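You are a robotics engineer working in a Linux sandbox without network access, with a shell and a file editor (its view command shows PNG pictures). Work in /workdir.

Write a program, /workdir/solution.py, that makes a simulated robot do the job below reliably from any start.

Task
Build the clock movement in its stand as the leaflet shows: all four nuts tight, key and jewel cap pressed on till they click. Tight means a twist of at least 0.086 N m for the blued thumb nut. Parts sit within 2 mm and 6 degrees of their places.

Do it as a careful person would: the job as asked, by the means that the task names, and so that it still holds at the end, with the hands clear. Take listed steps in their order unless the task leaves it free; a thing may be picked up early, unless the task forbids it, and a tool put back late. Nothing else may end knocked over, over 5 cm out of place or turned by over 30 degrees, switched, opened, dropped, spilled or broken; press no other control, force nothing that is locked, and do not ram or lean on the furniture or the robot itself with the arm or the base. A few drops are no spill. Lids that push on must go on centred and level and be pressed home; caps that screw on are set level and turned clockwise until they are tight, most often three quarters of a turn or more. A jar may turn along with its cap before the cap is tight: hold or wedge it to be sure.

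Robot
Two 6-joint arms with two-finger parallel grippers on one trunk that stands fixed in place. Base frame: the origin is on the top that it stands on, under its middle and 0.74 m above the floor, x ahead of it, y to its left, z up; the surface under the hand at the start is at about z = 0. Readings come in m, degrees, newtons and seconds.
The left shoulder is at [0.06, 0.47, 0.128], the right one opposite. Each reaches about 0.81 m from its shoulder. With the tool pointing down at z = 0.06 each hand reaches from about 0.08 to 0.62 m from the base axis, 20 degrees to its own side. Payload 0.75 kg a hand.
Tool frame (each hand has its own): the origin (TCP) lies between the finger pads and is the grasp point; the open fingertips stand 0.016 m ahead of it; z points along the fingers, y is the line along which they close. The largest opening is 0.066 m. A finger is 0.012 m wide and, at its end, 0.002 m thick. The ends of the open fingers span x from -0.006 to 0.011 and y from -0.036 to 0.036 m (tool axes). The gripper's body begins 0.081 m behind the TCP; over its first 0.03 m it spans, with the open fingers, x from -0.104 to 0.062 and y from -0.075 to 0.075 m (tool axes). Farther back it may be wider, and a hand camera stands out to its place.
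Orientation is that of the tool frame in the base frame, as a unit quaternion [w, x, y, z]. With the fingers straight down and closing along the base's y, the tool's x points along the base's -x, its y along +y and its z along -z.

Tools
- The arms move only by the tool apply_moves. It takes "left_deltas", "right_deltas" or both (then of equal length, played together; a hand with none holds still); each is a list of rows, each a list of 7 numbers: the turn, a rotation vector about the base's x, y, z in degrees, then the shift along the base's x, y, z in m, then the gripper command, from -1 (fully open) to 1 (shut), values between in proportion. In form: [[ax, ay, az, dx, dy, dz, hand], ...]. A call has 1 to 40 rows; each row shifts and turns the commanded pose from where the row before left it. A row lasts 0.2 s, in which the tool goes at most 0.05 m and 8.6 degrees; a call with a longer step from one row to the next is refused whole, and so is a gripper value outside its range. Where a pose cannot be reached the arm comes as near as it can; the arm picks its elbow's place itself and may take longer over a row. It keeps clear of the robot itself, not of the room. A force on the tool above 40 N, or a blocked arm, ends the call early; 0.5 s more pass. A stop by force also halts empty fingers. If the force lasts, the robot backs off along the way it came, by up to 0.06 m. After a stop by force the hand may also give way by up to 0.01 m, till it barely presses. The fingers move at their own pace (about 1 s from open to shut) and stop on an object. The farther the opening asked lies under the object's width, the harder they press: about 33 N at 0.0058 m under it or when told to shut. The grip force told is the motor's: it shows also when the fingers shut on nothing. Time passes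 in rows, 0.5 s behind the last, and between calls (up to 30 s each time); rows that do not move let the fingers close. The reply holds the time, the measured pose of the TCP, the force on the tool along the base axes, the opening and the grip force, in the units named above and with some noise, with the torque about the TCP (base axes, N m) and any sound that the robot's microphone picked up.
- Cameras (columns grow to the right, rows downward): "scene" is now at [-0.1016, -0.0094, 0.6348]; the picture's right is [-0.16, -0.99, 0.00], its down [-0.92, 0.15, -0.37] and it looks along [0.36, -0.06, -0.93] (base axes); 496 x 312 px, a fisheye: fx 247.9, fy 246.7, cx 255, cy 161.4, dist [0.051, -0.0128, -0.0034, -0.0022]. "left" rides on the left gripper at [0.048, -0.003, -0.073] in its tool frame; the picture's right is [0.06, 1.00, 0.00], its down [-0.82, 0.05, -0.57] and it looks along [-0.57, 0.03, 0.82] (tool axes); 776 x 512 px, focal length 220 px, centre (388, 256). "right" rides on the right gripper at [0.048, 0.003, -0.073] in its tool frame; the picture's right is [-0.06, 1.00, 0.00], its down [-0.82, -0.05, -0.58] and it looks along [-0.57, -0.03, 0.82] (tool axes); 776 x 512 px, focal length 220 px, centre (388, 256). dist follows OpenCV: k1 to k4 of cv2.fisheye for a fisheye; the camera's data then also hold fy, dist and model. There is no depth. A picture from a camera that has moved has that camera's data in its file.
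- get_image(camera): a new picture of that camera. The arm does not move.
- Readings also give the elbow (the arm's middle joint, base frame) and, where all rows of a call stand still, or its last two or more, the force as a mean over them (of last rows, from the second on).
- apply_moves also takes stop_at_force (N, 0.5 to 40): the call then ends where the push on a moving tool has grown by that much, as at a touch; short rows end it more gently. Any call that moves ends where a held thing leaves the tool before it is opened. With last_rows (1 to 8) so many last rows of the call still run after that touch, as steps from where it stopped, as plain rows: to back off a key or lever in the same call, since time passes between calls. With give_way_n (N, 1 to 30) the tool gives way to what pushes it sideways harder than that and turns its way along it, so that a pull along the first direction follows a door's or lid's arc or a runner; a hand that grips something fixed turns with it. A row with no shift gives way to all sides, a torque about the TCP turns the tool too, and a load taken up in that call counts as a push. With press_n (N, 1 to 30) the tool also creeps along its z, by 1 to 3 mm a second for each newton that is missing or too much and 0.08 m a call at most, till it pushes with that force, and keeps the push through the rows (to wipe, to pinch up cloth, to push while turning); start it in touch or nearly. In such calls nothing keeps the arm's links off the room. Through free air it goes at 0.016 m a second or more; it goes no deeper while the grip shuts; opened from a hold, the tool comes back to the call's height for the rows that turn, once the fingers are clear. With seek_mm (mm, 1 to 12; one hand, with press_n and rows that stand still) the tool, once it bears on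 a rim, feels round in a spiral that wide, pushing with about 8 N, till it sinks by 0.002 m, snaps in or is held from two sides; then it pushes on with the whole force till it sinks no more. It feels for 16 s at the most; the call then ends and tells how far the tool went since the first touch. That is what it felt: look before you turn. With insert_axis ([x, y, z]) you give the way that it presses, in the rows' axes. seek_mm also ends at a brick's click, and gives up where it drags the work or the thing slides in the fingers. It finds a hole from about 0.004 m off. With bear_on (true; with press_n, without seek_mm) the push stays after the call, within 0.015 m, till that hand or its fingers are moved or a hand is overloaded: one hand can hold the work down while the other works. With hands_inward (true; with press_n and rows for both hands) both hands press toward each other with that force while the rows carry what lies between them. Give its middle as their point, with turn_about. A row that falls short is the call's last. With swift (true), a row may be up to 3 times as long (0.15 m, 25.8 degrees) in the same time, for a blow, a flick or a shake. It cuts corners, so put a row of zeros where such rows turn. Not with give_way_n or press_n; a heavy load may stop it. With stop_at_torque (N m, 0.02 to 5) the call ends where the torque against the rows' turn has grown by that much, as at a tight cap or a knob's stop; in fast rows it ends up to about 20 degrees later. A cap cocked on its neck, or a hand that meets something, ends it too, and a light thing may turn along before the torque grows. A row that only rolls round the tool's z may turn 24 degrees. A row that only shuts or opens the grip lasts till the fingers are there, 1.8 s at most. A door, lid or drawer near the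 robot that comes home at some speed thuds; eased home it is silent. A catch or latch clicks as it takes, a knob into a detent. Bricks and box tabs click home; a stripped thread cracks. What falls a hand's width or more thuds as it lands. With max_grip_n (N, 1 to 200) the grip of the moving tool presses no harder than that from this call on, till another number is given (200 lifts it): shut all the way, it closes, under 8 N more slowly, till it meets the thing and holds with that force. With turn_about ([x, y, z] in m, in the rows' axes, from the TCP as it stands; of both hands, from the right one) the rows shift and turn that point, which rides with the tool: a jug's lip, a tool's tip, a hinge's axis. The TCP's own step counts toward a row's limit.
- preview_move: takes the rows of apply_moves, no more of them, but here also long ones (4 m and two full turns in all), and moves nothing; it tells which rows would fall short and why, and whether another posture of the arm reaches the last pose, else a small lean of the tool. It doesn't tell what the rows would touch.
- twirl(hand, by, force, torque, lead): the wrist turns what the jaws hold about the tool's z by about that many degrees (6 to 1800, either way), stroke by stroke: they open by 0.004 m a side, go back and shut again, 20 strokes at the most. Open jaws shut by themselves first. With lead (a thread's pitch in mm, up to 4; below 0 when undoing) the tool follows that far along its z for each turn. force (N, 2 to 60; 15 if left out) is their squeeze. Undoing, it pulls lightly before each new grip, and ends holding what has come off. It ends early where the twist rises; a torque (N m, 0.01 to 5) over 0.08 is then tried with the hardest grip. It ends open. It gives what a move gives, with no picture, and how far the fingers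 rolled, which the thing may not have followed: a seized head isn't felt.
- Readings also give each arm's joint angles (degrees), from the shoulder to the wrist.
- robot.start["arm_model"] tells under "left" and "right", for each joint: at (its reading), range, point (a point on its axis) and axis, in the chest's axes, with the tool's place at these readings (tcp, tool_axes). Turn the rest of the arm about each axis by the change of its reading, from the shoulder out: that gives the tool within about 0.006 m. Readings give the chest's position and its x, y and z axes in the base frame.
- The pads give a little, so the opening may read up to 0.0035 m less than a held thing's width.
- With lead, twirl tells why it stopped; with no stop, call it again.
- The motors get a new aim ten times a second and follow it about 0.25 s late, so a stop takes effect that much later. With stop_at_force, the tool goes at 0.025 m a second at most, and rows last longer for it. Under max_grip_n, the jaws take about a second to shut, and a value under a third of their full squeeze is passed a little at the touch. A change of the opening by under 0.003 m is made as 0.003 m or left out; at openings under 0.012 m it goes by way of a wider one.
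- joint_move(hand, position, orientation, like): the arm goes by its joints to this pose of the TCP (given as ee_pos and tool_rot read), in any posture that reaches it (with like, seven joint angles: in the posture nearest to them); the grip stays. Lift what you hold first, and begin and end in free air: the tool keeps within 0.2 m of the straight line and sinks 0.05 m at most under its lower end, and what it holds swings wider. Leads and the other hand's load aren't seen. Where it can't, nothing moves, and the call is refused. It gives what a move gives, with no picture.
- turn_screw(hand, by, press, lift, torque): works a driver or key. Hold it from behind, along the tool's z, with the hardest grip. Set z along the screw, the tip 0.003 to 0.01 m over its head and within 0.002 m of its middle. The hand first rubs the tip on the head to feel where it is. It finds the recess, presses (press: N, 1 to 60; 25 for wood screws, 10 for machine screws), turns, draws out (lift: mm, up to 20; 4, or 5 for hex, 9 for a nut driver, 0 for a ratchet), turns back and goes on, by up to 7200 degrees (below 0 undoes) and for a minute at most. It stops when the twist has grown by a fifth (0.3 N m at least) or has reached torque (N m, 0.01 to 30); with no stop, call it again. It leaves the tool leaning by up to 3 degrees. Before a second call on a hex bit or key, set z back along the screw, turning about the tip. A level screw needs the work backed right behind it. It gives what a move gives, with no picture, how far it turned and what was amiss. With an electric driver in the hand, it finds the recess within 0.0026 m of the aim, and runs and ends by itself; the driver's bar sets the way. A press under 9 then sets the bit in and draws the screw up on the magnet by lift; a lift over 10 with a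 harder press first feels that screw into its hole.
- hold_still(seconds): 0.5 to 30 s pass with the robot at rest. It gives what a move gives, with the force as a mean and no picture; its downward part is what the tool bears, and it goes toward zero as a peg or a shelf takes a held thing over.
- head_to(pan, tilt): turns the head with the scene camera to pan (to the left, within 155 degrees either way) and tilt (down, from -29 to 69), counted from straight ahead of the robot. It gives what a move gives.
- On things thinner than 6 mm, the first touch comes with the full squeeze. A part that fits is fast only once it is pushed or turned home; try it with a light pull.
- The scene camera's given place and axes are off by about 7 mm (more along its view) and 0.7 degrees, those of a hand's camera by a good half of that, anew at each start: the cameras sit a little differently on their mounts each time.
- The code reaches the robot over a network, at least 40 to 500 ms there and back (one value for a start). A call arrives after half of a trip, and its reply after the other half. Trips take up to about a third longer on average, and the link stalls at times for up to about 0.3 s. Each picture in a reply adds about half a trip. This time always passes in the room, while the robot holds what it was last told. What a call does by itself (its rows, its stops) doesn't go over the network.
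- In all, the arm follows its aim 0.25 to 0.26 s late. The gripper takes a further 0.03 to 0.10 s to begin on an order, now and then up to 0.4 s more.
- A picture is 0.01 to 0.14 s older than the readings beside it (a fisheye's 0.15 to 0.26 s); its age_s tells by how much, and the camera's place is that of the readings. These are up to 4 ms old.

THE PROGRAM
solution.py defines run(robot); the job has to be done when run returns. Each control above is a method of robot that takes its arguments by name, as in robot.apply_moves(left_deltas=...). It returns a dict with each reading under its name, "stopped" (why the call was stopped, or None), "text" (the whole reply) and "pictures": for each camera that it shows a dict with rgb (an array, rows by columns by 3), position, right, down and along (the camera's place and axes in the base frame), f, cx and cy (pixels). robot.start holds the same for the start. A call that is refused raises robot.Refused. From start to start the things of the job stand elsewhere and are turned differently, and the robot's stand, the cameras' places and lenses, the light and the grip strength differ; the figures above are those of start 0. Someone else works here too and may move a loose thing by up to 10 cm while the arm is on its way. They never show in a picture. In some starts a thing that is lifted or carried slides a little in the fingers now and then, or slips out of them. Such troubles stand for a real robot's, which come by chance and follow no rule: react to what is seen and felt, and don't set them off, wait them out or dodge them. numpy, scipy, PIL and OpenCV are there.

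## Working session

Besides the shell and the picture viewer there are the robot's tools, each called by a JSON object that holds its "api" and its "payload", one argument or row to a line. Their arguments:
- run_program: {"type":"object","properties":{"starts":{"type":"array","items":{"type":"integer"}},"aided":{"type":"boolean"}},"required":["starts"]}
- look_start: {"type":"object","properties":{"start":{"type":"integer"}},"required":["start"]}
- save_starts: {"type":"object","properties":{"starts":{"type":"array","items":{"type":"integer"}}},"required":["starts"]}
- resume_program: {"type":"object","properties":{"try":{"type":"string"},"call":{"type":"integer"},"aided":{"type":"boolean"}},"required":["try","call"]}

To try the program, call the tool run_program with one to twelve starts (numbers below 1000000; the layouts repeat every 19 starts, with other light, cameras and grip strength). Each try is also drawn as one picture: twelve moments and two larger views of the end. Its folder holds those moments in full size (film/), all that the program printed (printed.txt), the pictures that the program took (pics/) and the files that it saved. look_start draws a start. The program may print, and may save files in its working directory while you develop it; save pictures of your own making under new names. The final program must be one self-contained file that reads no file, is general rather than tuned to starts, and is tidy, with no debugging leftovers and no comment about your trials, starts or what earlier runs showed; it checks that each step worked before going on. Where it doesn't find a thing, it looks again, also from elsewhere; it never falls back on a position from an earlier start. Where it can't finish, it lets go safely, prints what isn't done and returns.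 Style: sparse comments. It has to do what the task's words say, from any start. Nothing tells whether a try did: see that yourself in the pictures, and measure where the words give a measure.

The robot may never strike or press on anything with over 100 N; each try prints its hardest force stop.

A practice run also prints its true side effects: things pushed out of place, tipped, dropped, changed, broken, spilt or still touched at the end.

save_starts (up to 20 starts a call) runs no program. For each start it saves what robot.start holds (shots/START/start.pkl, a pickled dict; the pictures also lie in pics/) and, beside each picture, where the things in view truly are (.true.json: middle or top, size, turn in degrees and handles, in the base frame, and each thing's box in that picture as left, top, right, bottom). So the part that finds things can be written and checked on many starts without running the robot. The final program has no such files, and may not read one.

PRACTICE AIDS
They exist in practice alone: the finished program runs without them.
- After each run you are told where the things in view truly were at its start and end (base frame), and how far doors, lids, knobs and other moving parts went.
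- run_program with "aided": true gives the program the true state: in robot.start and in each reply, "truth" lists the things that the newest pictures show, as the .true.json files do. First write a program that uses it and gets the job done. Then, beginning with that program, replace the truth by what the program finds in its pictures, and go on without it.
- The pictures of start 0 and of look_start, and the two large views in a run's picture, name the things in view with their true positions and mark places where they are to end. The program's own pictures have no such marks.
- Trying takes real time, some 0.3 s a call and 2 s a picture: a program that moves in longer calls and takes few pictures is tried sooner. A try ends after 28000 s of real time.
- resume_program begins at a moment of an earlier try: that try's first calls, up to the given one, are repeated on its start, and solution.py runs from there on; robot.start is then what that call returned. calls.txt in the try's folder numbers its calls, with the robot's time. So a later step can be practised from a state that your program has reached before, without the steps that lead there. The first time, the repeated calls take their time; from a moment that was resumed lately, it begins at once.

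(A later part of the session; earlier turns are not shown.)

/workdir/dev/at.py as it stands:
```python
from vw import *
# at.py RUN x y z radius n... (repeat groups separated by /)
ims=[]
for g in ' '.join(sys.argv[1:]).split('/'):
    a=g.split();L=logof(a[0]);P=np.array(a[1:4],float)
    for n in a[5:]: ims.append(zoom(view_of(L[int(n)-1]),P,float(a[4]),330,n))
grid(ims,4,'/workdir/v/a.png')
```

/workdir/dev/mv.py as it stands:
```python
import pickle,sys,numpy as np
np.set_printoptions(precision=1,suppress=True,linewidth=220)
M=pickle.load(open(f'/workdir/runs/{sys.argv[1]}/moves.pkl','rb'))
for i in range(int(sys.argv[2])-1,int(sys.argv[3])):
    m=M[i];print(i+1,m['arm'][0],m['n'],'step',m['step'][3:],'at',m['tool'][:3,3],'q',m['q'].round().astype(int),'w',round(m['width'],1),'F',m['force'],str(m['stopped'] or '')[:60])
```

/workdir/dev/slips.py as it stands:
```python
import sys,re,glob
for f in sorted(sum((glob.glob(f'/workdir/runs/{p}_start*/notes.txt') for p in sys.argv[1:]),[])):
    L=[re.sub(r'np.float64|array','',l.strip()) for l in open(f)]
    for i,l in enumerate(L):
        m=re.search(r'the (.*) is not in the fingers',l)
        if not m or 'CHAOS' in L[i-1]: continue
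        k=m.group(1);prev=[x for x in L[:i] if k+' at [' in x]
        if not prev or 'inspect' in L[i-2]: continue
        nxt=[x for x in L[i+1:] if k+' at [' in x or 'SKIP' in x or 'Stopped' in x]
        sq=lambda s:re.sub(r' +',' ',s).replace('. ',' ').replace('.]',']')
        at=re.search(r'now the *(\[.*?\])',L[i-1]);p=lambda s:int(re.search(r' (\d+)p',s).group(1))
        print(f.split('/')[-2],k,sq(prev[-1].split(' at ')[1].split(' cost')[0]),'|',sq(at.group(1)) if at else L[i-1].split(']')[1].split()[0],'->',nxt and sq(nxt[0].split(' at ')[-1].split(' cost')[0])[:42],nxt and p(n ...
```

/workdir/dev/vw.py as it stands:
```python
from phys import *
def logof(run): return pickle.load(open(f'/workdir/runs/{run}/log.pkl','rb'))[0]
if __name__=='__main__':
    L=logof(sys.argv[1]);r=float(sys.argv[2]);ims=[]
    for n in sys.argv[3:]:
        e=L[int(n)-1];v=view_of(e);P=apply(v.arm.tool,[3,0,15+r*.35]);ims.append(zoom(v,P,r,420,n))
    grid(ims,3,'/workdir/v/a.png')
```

```bash
cd /workdir; cat src/j_hand.py
```

```text
NUT_PITCH = 0.7
PINCH = TIP - [0, 0, 2.5]
PALLETS = np.array([-12.0, 0.0, 29.8])
PECKS = [(0, 0), (0, 0), (0.9, 0), (-0.9, 0), (0, 0.9), (0, -0.9), (1.6, 0), (-1.6, 0)]


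def note(*words):
    print(*words)


class Hold:
    """A part in the fingers and its pose in the tool's frame."""

    def __init__(self, plan, part):
        self.plan, self.arm, self.part, self.kind = plan, plan.arm, part, part.kind
        held = inverse(self.arm.tool) @ part.pose
        # Shutting fingers square the part and bring it to their middle.
        axes = swing(held[:3, :3] @ plan.grasp.tool[:3, 1], (0, 1, 0)) @ held[:3, :3]
        self.pose = self.settled = pose(axes, apply(held, plan.grasp.point) * [1, 0, 1] - axes @ plan.grasp.point)
        self.score = 1.0

    @property
    def where(self):
        return self.arm.tool @ self.pose

    @property
    def firm(self):
        return self.arm.width > self.plan.grasp.width - 4.5

    @property
    def grasp(self):
        """The grasp as it has turned out."""
        actual = copy.copy(self.plan.grasp)
        actual.tool = inverse(self.pose)
        return actual

    def check(self):
        if not self.firm:
            self.part.pose = self.where
            raise Mishap(f"the {self.kind.name} is not in the fingers")

    def slides(self):
        """The likeliest slides for each shift across the line of sight, along which the camera tells little."""
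        across, down = np.cross((0, 1, 0), unit(PINCH - self.arm.lens[:3, 3])), self.arm.tool[2, :3] * [-1, 0, -1]
        way = across + 2.5 * down * (down @ across)
        return np.array([way * shift / (way @ across) + (0, y, 0) for shift in np.arange(-12, 13) * 0.4 for y in (-0.6, 0, 0.6)])

    def follow(self, view):
        """Measures the part's pose in the fingers anew; it may have swivelled, spun or slid."""
        self.check()
        near, shape, slides = view.altered(self.arm.lens, view.blocked), self.kind.shape, self.slides()

        def refined(where, turns, shifts):
            carry = lever(PINCH - where[:3, 3])
            return fit(shape, [near], where, carry.T @ spread(turns, shifts) @ carry, reaches=(3, 2.5, 2, 1.5, 1.5))

        turned = [pose(rot_y(lean), PINCH - rot_y(lean) @ PINCH) @ self.settled for lean in range(-42, 43, 3)]
        if self.kind in (ANCHOR, KEY):
            turned += [self.settled @ pose(rot_z(spin)) for spin in range(-90, 91, 8)]
        scores = np.array([scan(shape, [near], where, slides) for where in turned])
        in_place = scores[:, np.linalg.norm(slides, axis=1) < 0.9].max(1)
        tries = [(0, refined(self.settled, (0.7, 1, 1.5), 0.35))]
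        tries += [(0.045, refined(turned[k], (1, 5, 4), 0.35)) for k in np.argsort(-in_place)[:3]]
        for k in {*np.argsort(-scores.max(1))[:4], 14}:
            slide = slides[scores[k].argmax()]
            tries.append((0.06 + 0.01 * norm(slide), refined(shifted(turned[k], slide), (2, 3, 3), 0.5)))
        usual = tries[0][1].seen + 1e-3
        doubt, found = max(tries, key=lambda pair: (pair[1].score - 0.3) * min(pair[1].seen / usual, 1.1) - pair[0])
        note('   follow', round(doubt, 3), round(found.score, 2), gap(found.pose, self.pose)[:3].round(1), (apply(found.pose @ inverse(self.pose), PINCH) - PINCH).round(1), np.round([f.score for _, f in tries], 2))
        self.pose, self.score = found.pose, found.score
        if doubt:
            self.settled = found.pose

    def tool_for(self, where):
        """The tool's pose that puts the part there; a round part may be spun."""
        planned = where @ pose(rot_z(self.plan.spin))
        if self.kind.period:
            return planned @ inverse(self.pose)
        axes = (planned @ self.plan.grasp.tool @ self.pose)[:3, :3]
        return pose(swing(axes[:, 2], where[:3, 2]) @ axes, where[:3, 3]) @ inverse(self.pose)


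class Descent:
    """Lowers a hand in small steps and tells from the motors' effort when it bears on something."""

    def __init__(self, arm):
        self.arm, self.free = arm, []

    @property
    def load(self):
        return self.arm.force[2] - np.median(self.free[-4:]) if self.free else 0.0

    def step(self, miss, down, gain=0.55, clear=False):
        step, before = np.r_[miss[:5] * gain, -down], self.arm.read[2, 3]
        n = int(max(abs(down) / 2, norm(step[3:]) / 8, norm(step[:3]) / 4)) + 1
        self.arm.rows([step / n] * n + [STILL])
        if clear and before - self.arm.read[2, 3] > 0.7:
            self.free.append(self.arm.force[2])

    def reach(self, target, aside=0.8, above=0.6, tries=12):
        """Comes down on a pose from a little above it."""
        for attempt in range(tries):
            miss, play = gap(target, self.arm.tool), max(1, attempt / 6)
            height, centred = -miss[5], norm(miss[3:5]) < aside * play and norm(miss[:3]) < 1.2 * play
            if centred and height < above or self.load > 8:
                break
            down = 0 if height < above or height < 4 and norm(miss[3:5]) > 2 else min(0.6 * height + 0.4, 6)
            self.step(miss, down, clear=height > 3)
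        return gap(target, self.arm.tool)

    def ease(self):
        if self.load > 3:
            self.step(STILL, -min(self.load, 10))


class Hands(Scout):
    """Taking parts, putting them on their pins, tightening and pressing."""

    hold = arm = None

    def seat_pose(self, seat, plate=None):
        return (self.plate if plate is None else plate) @ pose(None, seat[:3])

    def sight(self, part, views, reach):
        """Finds a loose part again near where it was."""
        shape, offsets = part.kind.shape, lattice(reach, 0.8)
        start = shifted(part.pose, offsets[scan(shape, views, part.pose, offsets).argmax()])
        prior = spread((0.3, 0.3, 4), (10, 10, 1)) if part.tilt < 3 else spread(3, (10, 10, 2))
        found = fit(shape, views, start, prior)
        note('   sight', round(found.score, 2), gap(found.pose, part.pose).round(1))
        if min(found.score, fit(shape, views[-1:], found.pose, prior, reaches=(1.5,)).score + 0.1) < min(0.42, part.merit - 0.08):
            raise Mishap(f"the {part.kind.name} is not where it was")
        part.pose = found.pose
        flipped = overturned(part, views) if len(views) > 1 and not part.turned else None
        if flipped is not None:
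            part.pose, part.turned = flipped, True
            raise Surprise(f"the {part.kind.name} lies the other way up")

    def take_hold(self, part, plan, seat=None):
        """Closes the fingers on a loose part, or on one that is on this seat's pin."""
        arm, grasp = plan.arm, plan.grasp
        part.pose = part.squared()
        clear = max(part.cloud()[:, 2].max(), PLATE_TOP + seat[3] if seat else 0) - apply(part.pose, grasp.point)[2]
        self.park(self.other(arm))
        arm.grip, views = -1.0, []
        if not self.travel(arm, shifted(part.pose @ grasp.tool, UP * (clear + 40))):
            raise Mishap(f"the {part.kind.name} was not reached")
        for reach in (14, 2):
            views.append(self.look(arm))
            if seat:
                part.pose = self.locate_plate(views[-1]) @ inverse(self.plate) @ plan.source
            else:
                self.sight(part, views, reach)
            if reach > 2:
                arm.line(shifted(part.pose @ grasp.tool, UP * (clear + 10)), speed=8)
        target = part.pose @ grasp.tool
        arm.set_opening(plan.opening)
        descent = Descent(arm)
        descent.reach(shifted(target, UP * (clear + 2)), 1.5, 3)
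        miss = descent.reach(target)
        for _ in range(2):
            if miss[5] > (1 if grasp.point[2] > 34 else 2.7):
                arm.lift(8)
                miss = descent.reach(target, tries=20)
        note('   reach', miss.round(1), round(descent.load, 1))
        descent.ease()
        if norm(miss[3:5]) > 3 or miss[5] < (-3 if part.tilt < 30 else -4.5):
            raise Mishap(f"the fingers did not get down beside the {part.kind.name}")
        arm.set_opening(0)
        self.hold = Hold(plan, part)
        self.hold.check()
        return self.hold

    def pick(self, part, plan):
        hold = self.take_hold(part, plan)
        self.parts.remove(part)
        hold.arm.lift(50)
        hold.follow(self.look(hold.arm))
        return hold

    def set_down(self, hold, where):
        arm = hold.arm
        self.hover(hold, hold.tool_for(shifted(where, UP * 45)))
        hold.follow(self.look(arm))
        descent = Descent(arm)
        for height in (20, 4):
            descent.reach(hold.tool_for(shifted(where, UP * height)), 1.5, 1.5)
        self.lower(hold, shifted(where, UP * -4), descent, 3)
        self.let_go(hold)
        if hold.part.tilt < 8:
            self.parts.append(hold.part)
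        else:
            self.search([hold.kind], hold.part.middle)

    def locate_plate(self, view):
        plate = self.learn_from(view)
        if plate is None:
            raise Mishap("the plate was not seen")
        return plate

    def aim(self, hold):
        """Measures the held part and, if it shows, the plate in one picture."""
        view = self.look(hold.arm)
        hold.follow(view)
        return self.learn_from(view.without(apply(hold.where, hold.kind.cloud)))

    def hover(self, hold, tool):
        hang = apply(tool, TIP)[2] - apply(tool @ hold.pose, hold.kind.cloud)[:, 2].min()
        if not self.travel(hold.arm, tool, CARRY, 26 + max(hang, 0), 28):
            hold.check()
            raise Mishap("the way was not free")

    def thread(self, hold, seat):
        """Pecks at the pin's top until the part has gone over it; returns the seat as it is seen from here."""
        arm, rise, plate = hold.arm, seat[3] - seat[2], None
        over = hold.tool_for(shifted(self.seat_pose(seat), UP * (rise + 22)))
        self.calibration.commit(0.7)
        if hold.plan.blind:
            for tool in standoffs(arm, over):
                if plate is None:
                    self.hover(hold, tool)
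                    plate = self.aim(hold)
            if plate is None:
                raise Mishap("the plate was not seen")
            arm.go(shifted(over, UP * 15), over, speed=12)
        else:
            self.hover(hold, over)
        for offset in PECKS:
            descent = Descent(arm)
            for height in (8, 3):
                seen = self.aim(hold)
                plate = plate if seen is None or hold.plan.blind else seen
                if plate is None:
                    raise Mishap("the plate was not seen")
                goal = shifted(self.seat_pose(seat, plate), rot_z(heading(arm.tool[:3, 0])) @ [*offset, 0])
                miss = descent.reach(hold.tool_for(goal @ pose(None, UP * (rise + height))), 1.0, 1.5)
            if norm(miss[3:5]) > 5 or hold.score < 0.25:
                raise Mishap(f"the {hold.kind.name} cannot be aimed at its pin")
            for play in np.linspace(0.8, 1.6, 24):
                hold.check()
                depth = rise - (inverse(goal) @ hold.where)[2, 3]
                miss = gap(hold.tool_for(goal @ pose(None, UP * (rise - depth))), arm.tool)
                note('   peck', round(depth, 1), miss.round(1), round(descent.load, 1))
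                if depth > hold.kind.entry:
                    return goal, descent
                if descent.load > 7:
                    break
                descent.step(miss, 1.6 * (norm(miss[3:5]) < play or depth > 0.5), 0.5, depth < -2)
            arm.lift(depth + 12, 15)
        raise Mishap(f"the {hold.kind.name} did not go on its pin")

    def lower(self, hold, goal, descent, stride=7):
        """Lowers the part till it bears; returns how far it still stands above its seat."""
        heights = [np.inf, (inverse(goal) @ hold.where)[2, 3]]
        for _ in range(20):
            note('   lower', (inverse(goal) @ hold.where)[:3, 3].round(1), round(descent.load, 1), hold.arm.force)
            if descent.load > (7 if heights[-2] - heights[-1] < 0.8 else 15) or heights[-1] < 0.3:
                break
            descent.step(STILL, np.clip(heights[-1], 2, stride))
            heights.append((inverse(goal) @ hold.where)[2, 3])
        descent.ease()
        return heights[-1]

    def put_on(self, hold, seat):
        for _ in range(3):
            goal, descent = self.thread(hold, seat)
            # The key must not snap on before its turn has been checked.
            short = LOOSE[KEY] if hold.kind is KEY else hold.plan.short
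            height = self.lower(hold, shifted(goal, UP * short), descent)
            depth = seat[3] - seat[2] - short - height
            hold.check()
            if height < 6.5 or hold.kind is ANCHOR and depth > 9:
                return self.let_go(hold)
            hold.arm.lift(depth + 15, 10)
        raise Mishap(f"the {hold.kind.name} does not go down its pin")

    def let_go(self, hold):
        arm = hold.arm
        hold.part.pose, self.hold = hold.where, None
        arm.set_opening(hold.plan.release)
        back = shifted(arm.tool, UP * 10 - 18 * arm.tool[:3, 2])
        arm.go(shifted(arm.tool, UP * 10), back, arm.raised(back, back[2, 3] + 22), speed=7, within=15)
        arm.set_opening(66)

    def inspect(self, arm, kind, seat, highest=17):
        """The part on its pin as (height above its seat, turn) from where the hand is, or None if it is not seen there."""
        view, others = self.look(arm), assembly(step for step in self.done if step != (kind, seat))
        goal, fits = self.seat_pose(seat, self.locate_plate(view)), []
        for height in np.arange(0, min(seat[3] - seat[2], highest), 2.0):
            shape = kind.shape.joined(others, -np.array(seat[:3]) - UP * height)
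            spins = range(0, kind.period, 6) if kind in (ANCHOR, KEY) else [0]
            starts = [goal @ pose(rot_z(spin), UP * height) for spin in spins]
            for start in sorted(starts, key=lambda where: -scan(shape, [view], where, np.zeros((1, 3)))[0])[:2]:
                fits.append(fit(shape, [view], start, spread((1, 1, 6), (0.3, 0.3, 1.5)), reaches=(2.5, 2, 1.5, 1.5)))
        scores = [found.score * min(1, found.seen / 0.25) for found in fits]
        found = fits[np.argmax(scores)]
        miss = gap(inverse(goal) @ found.pose, np.eye(4))
        note('   inspect', round(found.score, 2), round(found.seen, 2), miss.round(1), np.round(sorted(f.score for f in fits)[::-1][:12:2], 2))
        if max(scores) < 0.34 or miss[5] < -2 and kind is not NUT:
            return None
        return miss[5], wrap(miss[2], kind.period) if kind.period else 0.0

    def approach(self, seat, point, headings):
        """Brings the best placed hand upright over a point of a seat; returns the arm, its axes and the seat as it sees it."""
        tools = [self.seat_pose(seat) @ pose(hand_axes(yaw), point) for yaw in headings]
        options = [(strain(arm, tool), arm, tool) for arm in self.arms for tool in tools]
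        _, arm, tool = min((option for option in options if option[0] is not None), key=lambda option: option[0], default=[None] * 3)
        if arm is None:
            raise Unfinished("the movement is out of reach")
        self.park(self.other(arm))
        arm.grip, self.arm = -1.0, arm
        self.travel(arm, arm.raised(tool, tool[2, 3] + 35))
        self.calibration.commit(0.7)
        return arm, tool[:3, :3], self.seat_pose(seat, self.locate_plate(self.look(arm)))

    def square_anchor(self):
        """Shuts the fingers gently on the pallets until the anchor lies in the line of the wheels; returns its turn."""
        seat, aside, askew = ANCHOR.seats[0], 0.0, 0.0
        for attempt in range(5):
            arm, axes, goal = self.approach(seat, PALLETS + UP * 20, (0, 180))
            _, askew = self.inspect(arm, ANCHOR, seat, 1) or (0, askew)
            if abs(askew) < 2.5 + 0.4 * attempt or attempt == 4:
                return askew
            aside -= 0.7 * np.radians(askew) * PALLETS[0] * (attempt > 0)
            tool = pose(axes, apply(goal, PALLETS + (0, np.clip(aside, -2, 2), 0)) - axes @ TIP)
            arm.set_opening(44)
            descent = Descent(arm)
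            descent.reach(shifted(tool, UP * 14), 1.5, 3)
            miss = descent.reach(tool, 0.4, tries=20)
            arm.set_opening(29.5)
            note('   square', round(askew, 1), round(aside, 2), miss.round(1), gap(tool, arm.tool).round(1), arm.width)
            arm.set_opening(44)
            arm.lift(40)

    def tighten(self, seat, height):
        """Runs a nut down stroke by stroke; True once the twist has risen."""
        arm, axes, goal = self.approach(seat, UP * (height + 21), range(0, 360, 10))
        arm.set_opening(30)
        descent = Descent(arm)
        descent.reach(pose(axes, apply(goal, UP * (height + 37))), 1.5, 3)
        arm.true_axis(np.array([140, 0, -140]) * arm.side)
        upright = pose(swing(arm.tool[:3, 2], -goal[:3, 2]) @ arm.tool[:3, :3], apply(goal, UP * (height + 23)))
        descent.reach(upright)
        twists = [0.0]
        for _ in range(16):
            point = apply(goal, UP * (max(height, 0) + 21))
            turned = self.stroke(arm, point, 70 if height > 1.6 else 20)
            height -= turned / 360 * NUT_PITCH
            twists.append(self.twist(arm, point) if turned < 280 else 0.0)
            done = twists[-1] > 0.17 or min(twists[-2:]) > 0.125
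            if done or height < -2.5:
                break
        arm.centre(point, 1.5, 3)
        arm.lift(45)
        arm.set_opening(66)
        return done

    def stroke(self, arm, point, step):
        """Turns a nut clockwise until the wrist's range ends or the nut holds back, and rolls back open."""
        arm.centre(point)
        arm.centre(point, 1.5, 2.5)
        arm.set_opening(0)
        turned, width = 0, arm.width
        while turned < 280:
            before = arm.tool[:3, 3]
            free = arm.roll(step, stop_at_torque=0.12)
            walked = norm((arm.tool[:3, 3] - before)[:2])
            if not free or arm.torque[2] > 0.13 or arm.width < width - 1.2 or walked > 1.6 + step / 70:
                break
            turned += step
        note('   stroke', turned, (arm.tool[:3, 3] - point).round(1), arm.width, arm.torque[2], arm.stopped)
        arm.set_opening(30)
        arm.centre(point, 1.5, 3)
        arm.roll(-140 - arm.side * arm.q[5])
        return turned

    def twist(self, arm, point):
        """Turns on slowly with the hardest grip and tells how hard the nut resists, in N m."""
        arm.centre(point, 0.5)
        arm.set_opening(0)
        twists, width = [0.0], arm.width
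        for _ in range(14):
            arm.rows([np.r_[arm.axis * 3, 0, 0, 0]] + [STILL] * 3)
            twists.append(arm.torque[2])
            if np.mean(twists[-2:]) > 0.18 or arm.width < width - 1.4:
                break
        note('   twists', np.array(twists), arm.width, width)
        arm.set_opening(30)
        return max(np.convolve(twists, [0.5, 0.5]))

    def press(self, kind, seat, height):
        """Presses a part with the shut fingertips until it clicks."""
        crown = UP * (height + kind.crown)
        arm, axes, goal = self.approach(seat, crown + UP * TIP[2], (90, 270) if kind.period else kind.headings)
        arm.set_opening(0)
        tool = pose(axes, apply(goal, crown) - axes @ TIP)
        descent = Descent(arm)
        descent.reach(shifted(tool, UP * 14), 1.5, 3)
        descent.reach(shifted(tool, UP * 1), 0.6)
        for _ in range(16):
            descent.step(gap(tool, arm.tool), 4, 0.3)
            heard = self.clicked
            note('   press', gap(arm.tool, tool).round(1), round(descent.load, 1), arm.force, heard, arm.stopped)
            if heard or arm.stopped or arm.force[2] > 32:
                break
        arm.lift(45)
        arm.set_opening(66)
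```

```bash
cd /workdir; cat src/k_job.py; cat src/d_shapes.py | sed -n 60,166p
```

```text
SQUAT, AWKWARD = 21, 6.0


class Job(Hands):
    """The assembly, step by step, with a check after each."""

    def __init__(self, robot):
        super().__init__(robot)
        self.todo = [(kind, seat) for kind in ORDER for seat in kind.seats]
        self.surveys, self.misses, self.failed, self.flaws = 0, 0, [], []
        self.arm, self.part = self.arms[0], None

    def build(self):
        self.find_all(self.calibrate())
        while self.todo:
            kind, seat = self.todo[0]
            if kind is BALANCE:
                with contextlib.suppress(Mishap):
                    if abs(self.square_anchor()) > 6:
                        self.flaws.append("the pallet anchor is askew")
            self.install(kind, seat)
            self.done.append(self.todo.pop(0))
            self.works, self.built = np.vstack([self.works, kind.cloud + seat[:3]]), assembly(self.done)

    def find_all(self, views=(), bar=FAIR):
        self.survey([kind for kind, _ in self.todo], self.surveys, views, bar)
        self.surveys += 1

    def install(self, kind, seat):
        self.failed, self.sounds = [], ""
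        placed, lost, upset = False, None, False
        for _ in range(14):
            try:
                if upset:
                    placed, lost = self.recover(kind, seat, placed)
                    upset = False
                if not placed:
                    self.ensure_known(kind, lost)
                    lost = None
                    placed = self.bring(kind, seat)
                if placed and self.secure(kind, seat):
                    return
            except Mishap as mishap:
                print(f"Trying again: {mishap}.")
                upset = not isinstance(mishap, Surprise)
        raise Unfinished(f"the {kind.name} could not be fitted")

    def ensure_known(self, kind, lost):
        """Looks for a lost part where it was last, and for a missing one all over the bench."""
        if lost is not None:
            self.search([kind], lost)
        for bar in (FAIR, FAIR - 0.05, FAIR - 0.1):
            if any(part.kind is kind for part in self.parts):
                return
            self.find_all(bar=bar)
            for part in self.parts:
                part.dropped = part.kind is kind and lost is not None
        if not any(part.kind is kind for part in self.parts):
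            raise Unfinished(f"the {kind.name} was not found")

    def bring(self, kind, seat):
        """Puts a part on its pin and returns True, or only moves it to where it is better to get at."""
        part, plan, direct = self.choose(kind, seat)
        if plan is None or self.misses > 3:
            self.misses = 0
            self.drag(part)
            return False
        note(kind.name, 'at', part.middle.round(), 'tilt', round(part.tilt), plan.arm.name, plan.grasp.yaw, plan.grasp.pitch, 'cost', round(plan.cost, 1), 'direct' if direct else ('RELAY', plan.goal[:3, 3].round(), round(angle_between(plan.goal[:3, 2], UP))))
        self.part, self.arm = part, plan.arm
        self.failed.append((plan.arm, plan.grasp.pitch))
        self.misses += 1
        hold = self.pick(part, plan)
        self.misses = 0
        if joints_for(plan.arm.side, hold.tool_for(plan.goal)) is None:
            raise Mishap(f"the {kind.name} has turned in the fingers")
        if direct:
            self.put_on(hold, seat)
            return True
        self.set_down(hold, plan.goal)
        self.failed.pop()
        return False

    def options(self, part, room, pitches=PITCHES):
        cloud = part.cloud()
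        foot = cloud[cloud[:, 2].argmin()]
        sunk = UP * np.clip(self.layout.level(foot + lattice(4, 4)).min() - foot[2] + 1.5 * (part.tilt > 30), 0, 5)
        source = Site(shifted(part.squared(), sunk), room, 60, cloud + sunk, part.kind is ANCHOR and part.tilt < 10)
        grips = part.kind.grips + UNDERSIDE_GRIPS.get(part.kind, []) * (pitches is UNDERHAND)
        options = [(arm, grasp, (take[0] + 3 * self.failed.count((arm, grasp.pitch)), *take[1:]))
                   for arm, grasp, take in takes(self.arms, part.kind, source, grips, pitches)]
        return sorted(options, key=lambda option: option[1].cost + option[2][0])

    def seat_site(self, kind, seat, room):
        return Site(shifted(self.seat_pose(seat), UP * 2 * bool(kind.crown)), room, 70)

    def direct(self, part, seat, room):
        """The best plan straight to the seat; a squat part is only brought there with the hand near upright."""
        pitches = [pitch for pitch in PITCHES if -40 < pitch < 50 or part.kind.height > SQUAT]
        kind, options = part.kind, self.options(part, room, pitches)
        found = plans(options, self.seat_site(kind, seat, room), kind.spins)
        if kind in LOOSE and all(plan.cost > AWKWARD for plan in found):
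            # The pin holds it upright at any turn, which is put right afterwards.
            for plan in plans(options[:60], Site(shifted(self.seat_pose(seat), UP * LOOSE[kind]), room, 60), range(0, 360, 15)):
                plan.cost, plan.short = plan.cost + 4, LOOSE[kind]
                found.append(plan)
        return sorted((plan for plan in found if plan.sees_plate(seat[3] - seat[2] + 22 - plan.short)), key=lambda plan: plan.cost)[:1]

    def choose(self, kind, seat):
        """The part and plan for this seat; the plan may lead to a stop on the way."""
        parts = sorted((part for part in self.parts if part.kind is kind), key=lambda part: part.tilt)
        for ground in (self.ground, self.layout.bare()):
            rooms = {part: Room(self.heights(part, ground)) for part in parts}
            ways = [(plan.cost, part, plan, True) for part in parts for plan in self.direct(part, seat, rooms[part])]
            for part, room in rooms.items():
                if all(cost > AWKWARD for cost, *_ in ways):
                    options = self.options(part, room) + self.options(part, room, UNDERHAND)
                    ways += [(cost + 2, part, plan, False) for cost, plan in self.relays(part, seat, options, room)]
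                    ways = ways or [(99, part, plan, False) for plan in self.rightings(part, options, room)]
            if ways:
                return min(ways, key=lambda way: way[0])[1:]
        return parts[0], None, False

    def drag(self, part):
        """Draws a part that cannot be gripped toward the open mat with the shut fingertips."""
        cloud, room = part.cloud(), Room(self.heights(part, self.layout.bare()))
        crown = cloud[np.argmax(cloud[:, 2] - np.hypot(*(cloud - part.middle)[:, :2].T))]
        tools = [pose(axes, crown - axes @ TIP) for axes in itertools.starmap(hand_axes, itertools.product(range(0, 360, 30), PITCHES))]
        costs = [(strain(arm, tool, 50), room.crowding(tool, 0, 0), 4 * tool[2, 2], arm, tool) for arm in self.arms for tool in tools]
        costs, spots = [cost for cost in costs if None not in cost[:2]], self.free_spots(part, part.middle)
        if not costs or not spots:
            raise Unfinished(f"the {part.kind.name} cannot be got at")
        *_, arm, tool = min(costs, key=lambda cost: sum(cost[:3]))
        note('drag', part.kind.name, crown.round(), round(part.tilt), '->', spots[0], arm.name, tool[:3, 2].round(1))
        self.part, self.arm = part, arm
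        self.park(self.other(arm))
        arm.grip = 1.0
        self.travel(arm, shifted(tool, UP * 50))
        descent = Descent(arm)
        for height in (15, 3, -3):
            descent.reach(shifted(tool, UP * height), 1.2, 1.5)
        arm.line(shifted(arm.tool, 35 * unit((spots[0] - crown) * [1, 1, 0])), speed=4)
        arm.lift(55)
        arm.set_opening(66)
        self.parts.remove(part)
        self.search([part.kind], part.middle)

    def free_spots(self, part, near):
        """Places on the bare mat with room for a part and the fingers, the handiest first."""
        room = cv2.distanceTransform(np.uint8(self.heights(part) < 1), cv2.DIST_L2, 5)
        spots = lattice(330, 20) + [self.plate[0, 3] - 40, self.plate[1, 3] / 2, 0]
        spots = spots[spots[:, 0] > 90]
        space = room[cells(spots)] - part.kind.radius
        cost = np.linalg.norm((spots - near)[:, :2], axis=1) + 8 * np.maximum(55 - space, 0)
        chosen = []
        for spot in spots[np.argsort(cost)][space[np.argsort(cost)] > 3]:
            if all(norm(spot - other) > 50 for other in chosen):
                chosen.append(spot)
        return chosen[:8]

    def stops(self, kind, options, spot, room):
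        """The best plan for each attitude in which a part can be left lying on a spot."""
        for way in [np.eye(3)] + resting_ways(kind)[:int(kind.height > SQUAT)]:
            tilt = angle_between(way[:, 2], UP)
            for yaw in range(0, 360, 30) if kind.period or tilt > 5 else [0]:
                where = laid(kind, rot_z(yaw) @ way, spot, 0)
                for plan in plans(options, Site(where, room, 60), kind.spins if kind.period or tilt < 5 else (0, 180))[:1]:
                    plan.cost += tilt / 20 + 6 * (kind is ANCHOR and tilt < 5)
                    yield plan

    def relays(self, part, seat, options, room):
        """Plans that leave the part on a spot from which it can go to its seat, with the cost of both legs."""
        found = []
        for spot in self.free_spots(part, np.array([self.plate[0, 3] - 60, 0, 0])) if options else []:
            for first in sorted(self.stops(part.kind, options, spot, room), key=lambda plan: plan.cost)[:12]:
                found += [(first.cost + second.cost, first) for second in self.direct(Part(part.kind, first.goal), seat, room)]
            if len(found) > 5:
                break
        return found

    def rightings(self, part, options, room):
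        spots = self.free_spots(part, np.array([self.plate[0, 3] - 60, part.middle[1] / 2, 0]))[:4]
        return next(filter(None, (righting_plans(options, part.kind, room, spot) for spot in spots)), [])[:1]

    def examine(self, kind, seat):
        """Like inspect, from other sides too if need be."""
        state = self.inspect(self.arm, kind, seat)
        for swivel in (0, 50, -50):
            if state is None:
                state = self.inspect(self.face_plate(self.seat_pose(seat)[:3, 3], swivel), kind, seat)
        return state

    def face_plate(self, point, swivel):
        above = self.headroom()
        for arm in sorted(self.arms, key=lambda arm: arm.side * point[1]):
            tool = self.viewpoint(arm, point, 150, swivel, above)
            if tool is not None:
                self.park(self.other(arm))
                self.travel(arm, tool)
                self.arm = arm
                break
        return self.arm

    def secure(self, kind, seat):
        """Checks the part on its pin and does what it still needs; True once it is home."""
        tight = False
        if kind is KEY:
            self.approach(seat, UP * 40, kind.headings)
        for _ in range(7):
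            state = self.examine(kind, seat)
            if state is None:
                raise Mishap(f"the {kind.name} is not on its pin")
            height, askew = state
            if kind is NUT:
                if tight and height < 2.2:
                    return True
                tight = self.tighten(seat, height)
            elif kind is ANCHOR and height < 1.5 and abs(askew) < 25:
                self.square_anchor()
                return True
            elif kind.crown and self.clicked and height < 2:
                if abs(askew) > 6:
                    self.flaws.append(f"the {kind.name} is askew")
                return True
            elif abs(askew) > 3 or height > 1.8 and not kind.crown:
                self.adjust(kind, seat, height, askew)
            elif kind.crown:
                self.press(kind, seat, height)
            else:
                return True
        if height > 3:
            raise Unfinished(f"the {kind.name} does not go home")
        self.flaws.append(f"a {kind.name} may not be home")
        return True

    def adjust(self, kind, seat, height, askew):
        """Takes hold of a part on its pin again, turns it true and works it down."""
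        part, room = Part(kind, self.seat_pose(seat) @ pose(rot_z(askew), UP * height)), Room(self.heights())
        angles, pivot = np.linspace(0, -askew, int(abs(askew) / 12) + 2), part.pose[:3, 3]

        def turned(tool, angle):
            return pose(rot_z(angle), pivot - rot_z(angle) @ pivot) @ tool

        found = [plan for plan in plans(self.options(part, room), self.seat_site(kind, seat, room), [0])
                 if all(strain(plan.arm, turned(part.pose @ plan.grasp.tool, angle), 20) is not None for angle in angles)]
        if not found:
            raise Unfinished(f"the {kind.name} cannot be set right")
        plan = found[0]
        plan.source, self.arm = part.squared(), plan.arm
        hold = self.take_hold(part, plan, seat)
        arm, descent, start = plan.arm, Descent(plan.arm), plan.arm.tool
        stuck = height > 1.8 and kind not in LOOSE
        if kind is ANCHOR:
            arm.lift(max(LOOSE[kind] + 3 - height, 0))
        for angle in (5, -5, -askew) if stuck else (*angles[1:], -askew):
            for _ in range(2):
                descent.step(gap(turned(start, angle), arm.tool), 0.6 * height * (stuck and arm.force[2] < 15), 0.8)
        note('   adjust', round(height, 1), round(askew, 1), plan.grasp.pitch, gap(arm.tool, turned(start, -askew)).round(1))
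        if kind is ANCHOR:
            descent.reach(shifted(turned(start, -askew), UP * (3 - height)), 1.5, 1.5)
        self.let_go(hold)

    def recover(self, kind, seat, placed):
        """Frees the hand and takes stock: whether the part is on its pin, and else where it was lost."""
        arm, hold, part = self.arm, self.hold, self.part
        if hold and hold.firm and not placed:
            arm.lift(40)
            self.put_aside(hold)
            lost = None
        else:
            self.hold = None
            arm.set_opening(min(arm.width + 14, 66))
            arm.lift(55)
            arm.set_opening(66)
            lost = part.middle
            if part in self.parts:
                self.parts.remove(part)
        if lost is None or inside_stand(self.plate, lost, 40):
            self.calibration.commit(3)
            if self.learn_from(self.look(self.face_plate(self.plate[:3, 3], 0))) is None:
                self.calibration.commit(40)
                self.find_plate(self.arm, [self.plate])
                self.calibration.commit()
            if lost is not None and self.examine(kind, seat):
                return True, None
        return False, lost

    def put_aside(self, hold):
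        room, options = Room(self.heights()), [(hold.arm, hold.grasp, (0, 0))]
        for spot in self.free_spots(hold.part, hold.arm.tool[:3, 3]):
            found = list(self.stops(hold.kind, options, spot, room)) or righting_plans(options, hold.kind, room, spot)
            if found:
                hold.plan = min(found, key=lambda plan: plan.cost)
                return self.set_down(hold, hold.plan.goal)
        raise Unfinished("there is no free place")

    def withdraw(self):
        """Leaves nothing in the fingers and takes the hands away."""
        if self.hold and self.hold.firm:
            with contextlib.suppress(Mishap, Unfinished):
                self.put_aside(self.hold)
        for arm in self.arms:
            arm.set_opening(min(arm.width + 14, 66))
            self.park(arm)


def inside_stand(plate, point, margin):
    return (np.abs(apply(inverse(plate), point)[:2]) < np.array([88, 50]) + margin).all()


def run(robot):
    job = Job(robot)
    try:
        job.build()
        print(f"The movement is built, but {' and '.join(job.flaws)}." if job.flaws else "The movement is built.")
    except (Unfinished, Mishap, robot.Refused, ValueError, cv2.error) as problem:
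        print(f"Stopped: {problem}. Not done: {', '.join(kind.name for kind, _ in job.todo)}.")
        note(__import__('traceback').format_exc())
    job.withdraw()
    for k in (-1, 1):
        knees = np.array([(-0.05, 3.8 * k), (-4.97, 11.78 * k), (-12.98, 14.08 * k)])
        for a, b in zip(knees, knees[1:]):
            bar(shape, a, b, 1.49, 29.9, 32, 0.8)
    return shape


def bar(shape, a, b, half, z0, z1, trim):
    a, b = np.array(a, float), np.array(b, float)
    along = np.r_[unit(b - a), 0]
    for out in (np.cross(UP, along), np.cross(along, UP)):
        for z, weight in ((z1, 1), (z0, 0.5)):
            shape.line(np.r_[a, z] + out * half + along * trim, np.r_[b, z] + out * half - along * trim, out, weight=weight)
    for t in np.linspace(0, 1, int(norm(b - a) / half * 1.2) + 2):
        shape.solid(half, z0, z1, a + (b - a) * t)


def pillar_shape():
    shape = Shape(1.0).wall(4.75, 5, 15).wall(4.75, 23, 33).wall(5.55, 18, 20).solid(4.75, 0, 35)
    shape.ring(5.45, 37.5).wall(5.45, 35, 37.5).solid(5.45, 35, 37.5, bore=3.6).ring(3.43, 38, sign=-1, weight=1.5, face=UP)
    return shape.ring(5.45, 0.5).wall(5.45, 0.5, 3).solid(5.45, 0.5, 3).ring(3.43, 0, sign=-1, weight=1.5, face=-UP)


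def bridge_shape(plain, jewelled, bars):
    shape = Shape(1.2)
    for at in plain + jewelled:
        shape.ring(6.8, 5, at).ring(6.8, 0, at, weight=0.5).solid(6.8, 0, 5, at)
        if at in plain:
            shape.ring(2.85, 5, at, weight=1.5).underside(4.05, at=at)
        else:
            shape.ring(3.7, 5, at, weight=1.5).ring(1.94, 5, at, sign=-1).underside(3.1, at=at)
    for a, b in bars:
        bar(shape, a, b, 4.85, 0, 4.6, 6)
    return shape


def nut_shape():
    shape = tube(Shape(1.0), 9, 3.9, 11, 2.77, foot=0.4).solid(6, 0, 3.9).wall(6, 0.3, 3.6, face=-UP)
    return shape.underside(3.3, (6, 0), (6, 3.9), (9, 3.9))


def ratchet_shape():
    return tube(Shape(1.0), 6.44, 3.6, 8, 2.64).ring(14.5, 3.6).ring(14.5, 0.7).solid(14.5, 0.7, 3.6).underside(3.7, (6.2, 0))


def balance_shape():
    shape = tube(Shape(1.0), 4.24, 6, 9, 1.52, foot=0).solid(4.24, 0, 9).solid(16.04, 3, 6.1, bore=13.2)
    return shape.ring(16.04, 6.1).ring(13.2, 6.1).ring(16.04, 3, weight=0.6).underside(3.0, (13.2, 3), (4.24, 0), (16.04, 3))


def cap_shape():
    return tube(Shape(0.8), 5.5, 0, 7.66, foot=0.6).ring(2.73, 8, weight=1.5).underside(2.4)


def key_shape():
    shape = Shape(1.0).wall(4.74, 0.3, 16).solid(4.74, 0, 16).ring(4.74, 0).ring(3.87, 20.1, weight=0.7).solid(3.87, 0, 20.1)
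    for at in ((-12.65, 22.2), (12.65, 22.2)):
        shape.solid(9.25, -1.8, 1.8, at, upright=True)
        for k in (-1, 1):
            shape.ring(9.25, 1.8 * k, at, upright=True)
    return shape


class Kind:
    """A kind of part. Grips are (fingertips' place, width, cost), seats are (x, y, z, top of the pin)."""

    def __init__(self, name, shape, grips, seats, period=0, headings=None, entry=3.0, crown=0.0):
        self.name, self.shape, self.grips, self.seats, self.period = name, shape, grips, seats, period
        self.headings, self.entry, self.crown = headings or range(0, 360, 15), entry, crown
        self.cloud = shape.cloud()
        self.height = self.cloud[:, 2].max()
        self.middle = np.array([0, 0, self.height / 2])
        self.radius = np.hypot(*self.cloud[:, :2].T).max()
        self.spins = range(0, 360, period or 15)


def wheel_kind(name, pin, level, outer, inner, tips, *grips):
    return Kind(name, wheel_shape(level, outer, inner), [((0, 0, tips), 7, 0), *grips], [(*PINS[pin], 0, 43.1)])


PLATE, PLATE_RIM = plate_shape(), plate_shape(False)
ENDS, JEWELS = [(0, -33.1), (0, 33.1)], [(x - 13.5, 0) for x, _ in PINS]
SPOKES = [((0, 0), end) for end in ENDS]
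BAR_GRIPS = [((0, y, 1.5), 9.7, 0) for y in (-17, 17)]
BARREL = Kind("spring barrel", barrel_shape(), [((0, 0, 7), 41.6, 0)], [(*ARBOR, 0, 62)])
LARGE = wheel_kind("large wheel", 0, 19.55, 20.05, 17.16, 28)
MEDIUM = wheel_kind("medium wheel", 1, 23.6, 17, 14.16, 29.5)
SMALL = wheel_kind("small wheel", 2, 27.65, 14.5, 11.63, 32)
ESCAPE = wheel_kind("escape wheel", 3, 31.65, 10.35, 8.07, 34.3, ((0, 0, 27), 21, 1))
ANCHOR = Kind("pallet anchor", anchor_shape(), [((0, 0, z), 7.7, cost) for z, cost in ((34.6, 0), (20, 2), (13, 3), (6, 4))],
              [(*PINS[4], 0, 57.7)], 360)
PILLAR = Kind("pillar", pillar_shape(), [((0, 0, 28), 10, 0)], [(*at, 0, 53) for at in STUDS])
CROSS = Kind("cross bridge", bridge_shape(ENDS, JEWELS, SPOKES + [JEWELS[:2], JEWELS[2:4], JEWELS[3:]]), BAR_GRIPS,
             [(13.5, 0, 38, 57.7)], 360, (90, 270), 7.5)
STRAIGHT = Kind("straight bridge", bridge_shape(ENDS + [(0, 0)], [], SPOKES), BAR_GRIPS, [(*ARBOR, 38, 62)], 180, (90, 270), 12)
NUT = Kind("thumb nut", nut_shape(), [((0, 0, 6), 18.5, 0)], [(*at, 43, 53) for at in STUDS], entry=2.5)
BALANCE = Kind("balance wheel", balance_shape(), [((0, 0, 2.2), 32, 0), ((0, 0, 3.5), 32, 0.7)], [(*PINS[4], 43, 57.7)])
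RATCHET = Kind("ratchet wheel", ratchet_shape(), [((0, 0, 5.4), 12.9, 0)], [(*ARBOR, 43, 62)])
CAP = Kind("jewel cap", cap_shape(), [((0, 0, 3.5), 11.5, 0)], [(*PINS[4], 53.3, 57.7)], entry=1.5, crown=8)
KEY = Kind("winding key", key_shape(), [((0, 0, 11), 9.5, 0), ((0, 0, 4.5), 9.5, 0.5)], [(*ARBOR, 51, 62)], 180, (0, 90, 180, 270), crown=20.1)
BRIDGES, WHEELS = (CROSS, STRAIGHT), (LARGE, MEDIUM, SMALL, ESCAPE)
UNDERSIDE_GRIPS = {BARREL: [((0, 0, 7), 46.8, 0)], NUT: [((0, 0, 8), 18.5, 0)], BALANCE: [((0, 0, 6.5), 32, 0)],
                   RATCHET: [((0, 0, 3.5), 29, 0)], CAP: [((0, 0, 4.5), 11.5, 0)],
                   **dict.fromkeys(BRIDGES, [((0, y, 3.3), 9.7, 0) for y in (-17, 17)]),
                   **dict.fromkeys(WHEELS, [((0, 0, 8), 8, 0)])}
LOOSE = {ANCHOR: 15.0, KEY: 2.5}
ORDER = [BARREL, *WHEELS, ANCHOR, PILLAR, *BRIDGES, NUT, BALANCE, RATCHET, CAP, KEY]
```

```bash
cd /workdir/dev; grep -n "^\[[0-9]*s 23[4-9]p\|^\[[0-9]*s 24[0-9]p" ../runs/037_start98/notes.txt | cut -c1-200 | head -30; python at.py 037_start98 262 255 16 55 235 236 237 246 247 248
```

```text
510:[2036s 234p 1749m]    inspect 0.79 0.36 [-0.   0.5 -2.4  0.   0.  -0.7] [0.79]
511:[2036s 234p 1749m] balance wheel at [258. 277.  16.] tilt 1 left 0 20 cost 1.1 direct
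512:[2041s 235p 1752m]    sight 0.83 [ 0.1  0.  -0.  -0.4  0.6 -0.3]
513:[2042s 236p 1754m]    sight 0.82 [ 0.1 -0.2 -0.1  0.2  0.  -0.3]
514:[2042s 236p 1754m]    lead 0.78
515:[2045s 236p 1760m]    reach [ 0.   0.1 -0.3 -0.1  0.  -0.3] 0.3
516:[2050s 237p 1763m]    follow 0.045 0.77 [ 0.4 11.9 -1.8] [-0.1 -0.2  0.1] [0.34 0.76 0.76 0.77 0.35 0.77 0.77 0.74 0.47]
517:[2054s 237p 1764m]    STOPPED left stopped in row 11 (left hand): the force on the tool passed its limit at 45 N (the reading [314. 170. 157.] [ 6.2 -7.   0.1]
518:[2054s 237p 1764m] PRINT Trying again: the balance wheel is not in the fingers.
519:[2094s 245p 1783m] identify 12 0 [('balance wheel', array([270., 223.,  23.]), 28, np.float64(0.66))] -> [('balance wheel', array([270., 223.,  23.]), 28, np.float64(0.68))]
520:[2094s 245p 1783m] balance wheel at [270. 223.  23.] tilt 28 left 345 32 cost 1.6 direct
521:[2100s 246p 1785m]    sight 0.7 [ 0.1  0.3 -0.1 -0.   0.3 -1.3]
522:[2101s 247p 1787m]    sight 0.72 [ 0.  -0.3  0.2  0.  -0.4  1. ]
523:[2101s 247p 1787m]    lead 0.34
524:[2104s 247p 1793m]    reach [ 0.   0.1 -0.2 -0.5 -0.1 -0.1] -0.1
525:[2109s 247p 1795m]    STOPPED left stopped in row 7 (left hand): the held thing left the tool; the commanded pose is now the  [266. 228.  69.] [-1.4  1.9 -0.5]
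526:[2111s 248p 1796m] PRINT Trying again: the balance wheel is not in the fingers.
```

View /workdir/v/a.png

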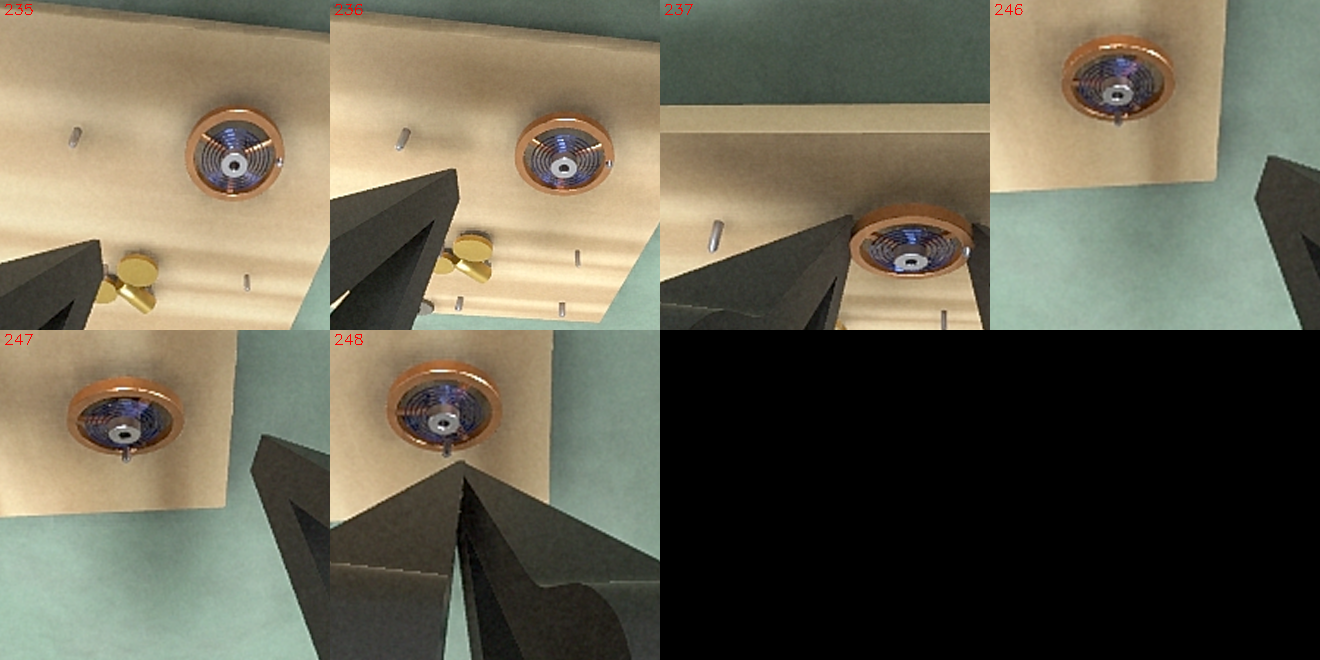

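```bash
cd /workdir/dev; python mv.py 037_start98 1757 1767 | cut -c1-220; grep -h "STOPPED" ../runs/03[4-7]*/notes.txt | grep -v "held thing" | cut -c1-200 | head -20; python slips.py 034 037 | tail -40 | cut -c1-200
```

```text
1757 l 3 step [-0.2 -0.6 -2.6] at [255.9 278.1  38. ] q [ 57  -8 143 -30  38  79] w 45.4 F [-0.6 -0.6  4.8] 
1758 l 5 step [-0.2 -0.3 -6. ] at [256.3 277.8  32.1] q [ 57  -7 143 -31  36  81] w 45.4 F [ 0.4 -0.9  4.9] 
1759 l 3 step [-0.5 -0.1 -2.7] at [255.5 277.7  29.2] q [ 58  -7 143 -32  36  82] w 45.4 F [ 0.7 -0.7  4.4] 
1760 l 2 step [-0.  -0.1 -1. ] at [255.6 277.5  28.5] q [ 58  -7 144 -32  35  82] w 45.4 F [ 1.4 -1.8  4.9] 
1761 l 1 step [0. 0. 0.] at [255.6 277.9  27.6] q [ 58  -6 144 -32  35  80] w 30.8 F [ 0.3 -0.9  4. ] 
1762 l 7 step [ 1.4  0.7 50.3] at [252.7 281.7  69.4] q [ 58 -14 140 -26  46  73] w 30.4 F [ 1.2 -0.5 -9.4] 
1763 l 2 step [0. 0. 0.] at [252.2 281.3  70.1] q [ 58 -14 140 -26  46  73] w 30.2 F [-0.5 -0.7 -9.1] 
1764 l 18 step [  30.8 -341.1   49.6] at [313.7 169.7 156.7] q [ 57  -3 111 -18  55  44] w 0.0 F [ 6.2 -7.   0.1] stopped in row 11 (left hand): the force on the tool passed 
1765 l 1 step [0. 0. 0.] at [315.1 174.1 157.1] q [ 57  -3 111 -19  55  44] w 14.1 F [ 4.1 -5.8 -0.5] 
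1766 l 7 step [ 0.7  0.4 55.1] at [313.6 175.2 206.2] q [ 57  -5 103 -17  65  40] w 14.1 F [ 0.1 -0.5 -6.2] 
1767 l 1 step [0. 0. 0.] at [314.2 175.5 208.1] q [ 57  -5 103 -17  65  41] w 65.7 F [ 0.5 -0.8 -5. ] 
[781s 178p 757m]    STOPPED left stopped in row 4 (left hand): the force on the tool passed its limit at 40 N (the readings [370. -34.  34.] [ 3.2 -6.9  1. ]
[3167s 290p 3950m]    STOPPED right stopped in row 2 (right hand): the force on the tool passed its limit at 40 N (the reading [270. -35.  87.] [4.7 7.5 7.6]
[1679s 217p 707m]    STOPPED left stopped in row 19 (left hand): the force on the tool passed its limit at 40 N (the reading [578. 423. 146.] [ 9.2 -1.9  7.3]
[2085s 279p 857m]    STOPPED left stopped in row 10 (left hand): the force on the tool passed its limit at 40 N (the reading [594. 424. 147.] [ 7.9 -3.3  6.9]
[23s 6p 14m]    STOPPED right stopped in row 20 (right hand): the arm was blocked; the commanded pose is now the measure [ 479. -200.  295.] [ -8.8  -6.4 -12. ]
[2054s 237p 1764m]    STOPPED left stopped in row 11 (left hand): the force on the tool passed its limit at 45 N (the reading [314. 170. 157.] [ 6.2 -7.   0.1]
034_start1 thumb nut [ 75 -258 7] tilt 0 right 75 10 | [ 75 -261 66] -> [367 28 5] tilt 0 left 195 10 6 p
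034_start1 ratchet wheel [453 241 5] tilt 0 left 315 10 | [450 243 37] -> [452 239 5] tilt 0 left 15 -10 6 p
034_start1 ratchet wheel [452 239 5] tilt 0 left 300 20 | reach -> [456 225 5] tilt 0 left 30 -22 6 p
034_start11 straight bridge [432 38 21] tilt 0 left 270 10 | [419 37 174] -> [388 35 12] tilt 1 left 270 0 8 p
034_start11 ratchet wheel [230 150 11] tilt 34 left 75 10 | [219 153 66] -> [234 154 13] tilt 1 left 300 0 6 p
034_start2 cross bridge [387 -34 18] tilt 2 right 90 0 | reach -> [386 -34 17] tilt 3 right 270 -10 8 p
034_start2 cross bridge [381 -43 15] tilt 17 right 270 20 | [362 -41 71] -> [380 -35 14] tilt 16 right 90 -22 13 p
034_start2 ratchet wheel [474 228 8] tilt 0 left 45 0 | [299 51 137] -> [383 42 12] tilt 19 left 45 10 134 p
034_start2 ratchet wheel [383 42 12] tilt 19 left 45 10 | reach -> [2484s 528p 2272m] PRINT SKIPPED the ratch 125 p
034_start3 balance wheel [259 277 14] tilt 1 left 0 20 | [291 120 197] -> [167 249 14] tilt 0 left 30 32 47 p
034_start7 pallet anchor [378 255 18] tilt 0 left 315 20 | reach -> [731s 162p 564m] PRINT SKIPPED the pallet  46 p
037_start98 pallet anchor [135 -13 3] tilt 88 left 210 -62 | [133 20 25] -> [134 -21 4] tilt 89 right 210 -62 8 p
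037_start98 balance wheel [258 277 16] tilt 1 left 0 20 | STOPPED -> [270 223 23] tilt 28 left 345 32 8 p
037_start98 balance wheel [270 223 23] tilt 28 left 345 32 | [266 228 69] -> [273 221 22] tilt 25 left 180 -22 8 p
037_start98 balance wheel [273 221 22] tilt 25 left 180 -22 | [273 214 135] -> [277 225 26] tilt 41 left 165 -35 8 p
037_start98 balance wheel [277 225 26] tilt 41 left 165 -35 | [272 217 161] -> [264 234 29] tilt 63 left 0 42 64 p
037_start98 balance wheel [264 234 29] tilt 63 left 0 42 | [262 244 82] -> [263 238 30] tilt 66 left 180 -10 13 p
037_start98 balance wheel [263 238 30] tilt 66 left 180 -10 | reach -> [261 223 18] tilt 1 left 270 20 6 p
037_start98 balance wheel [157 124 4] tilt 179 left 135 140 | reach -> [158 141 6] tilt 1 right 60 32 6 p
037_start98 balance wheel [158 140 4] tilt 179 left 300 -130 | reach -> [186 199 6] tilt 1 right 240 -35 12 p
```

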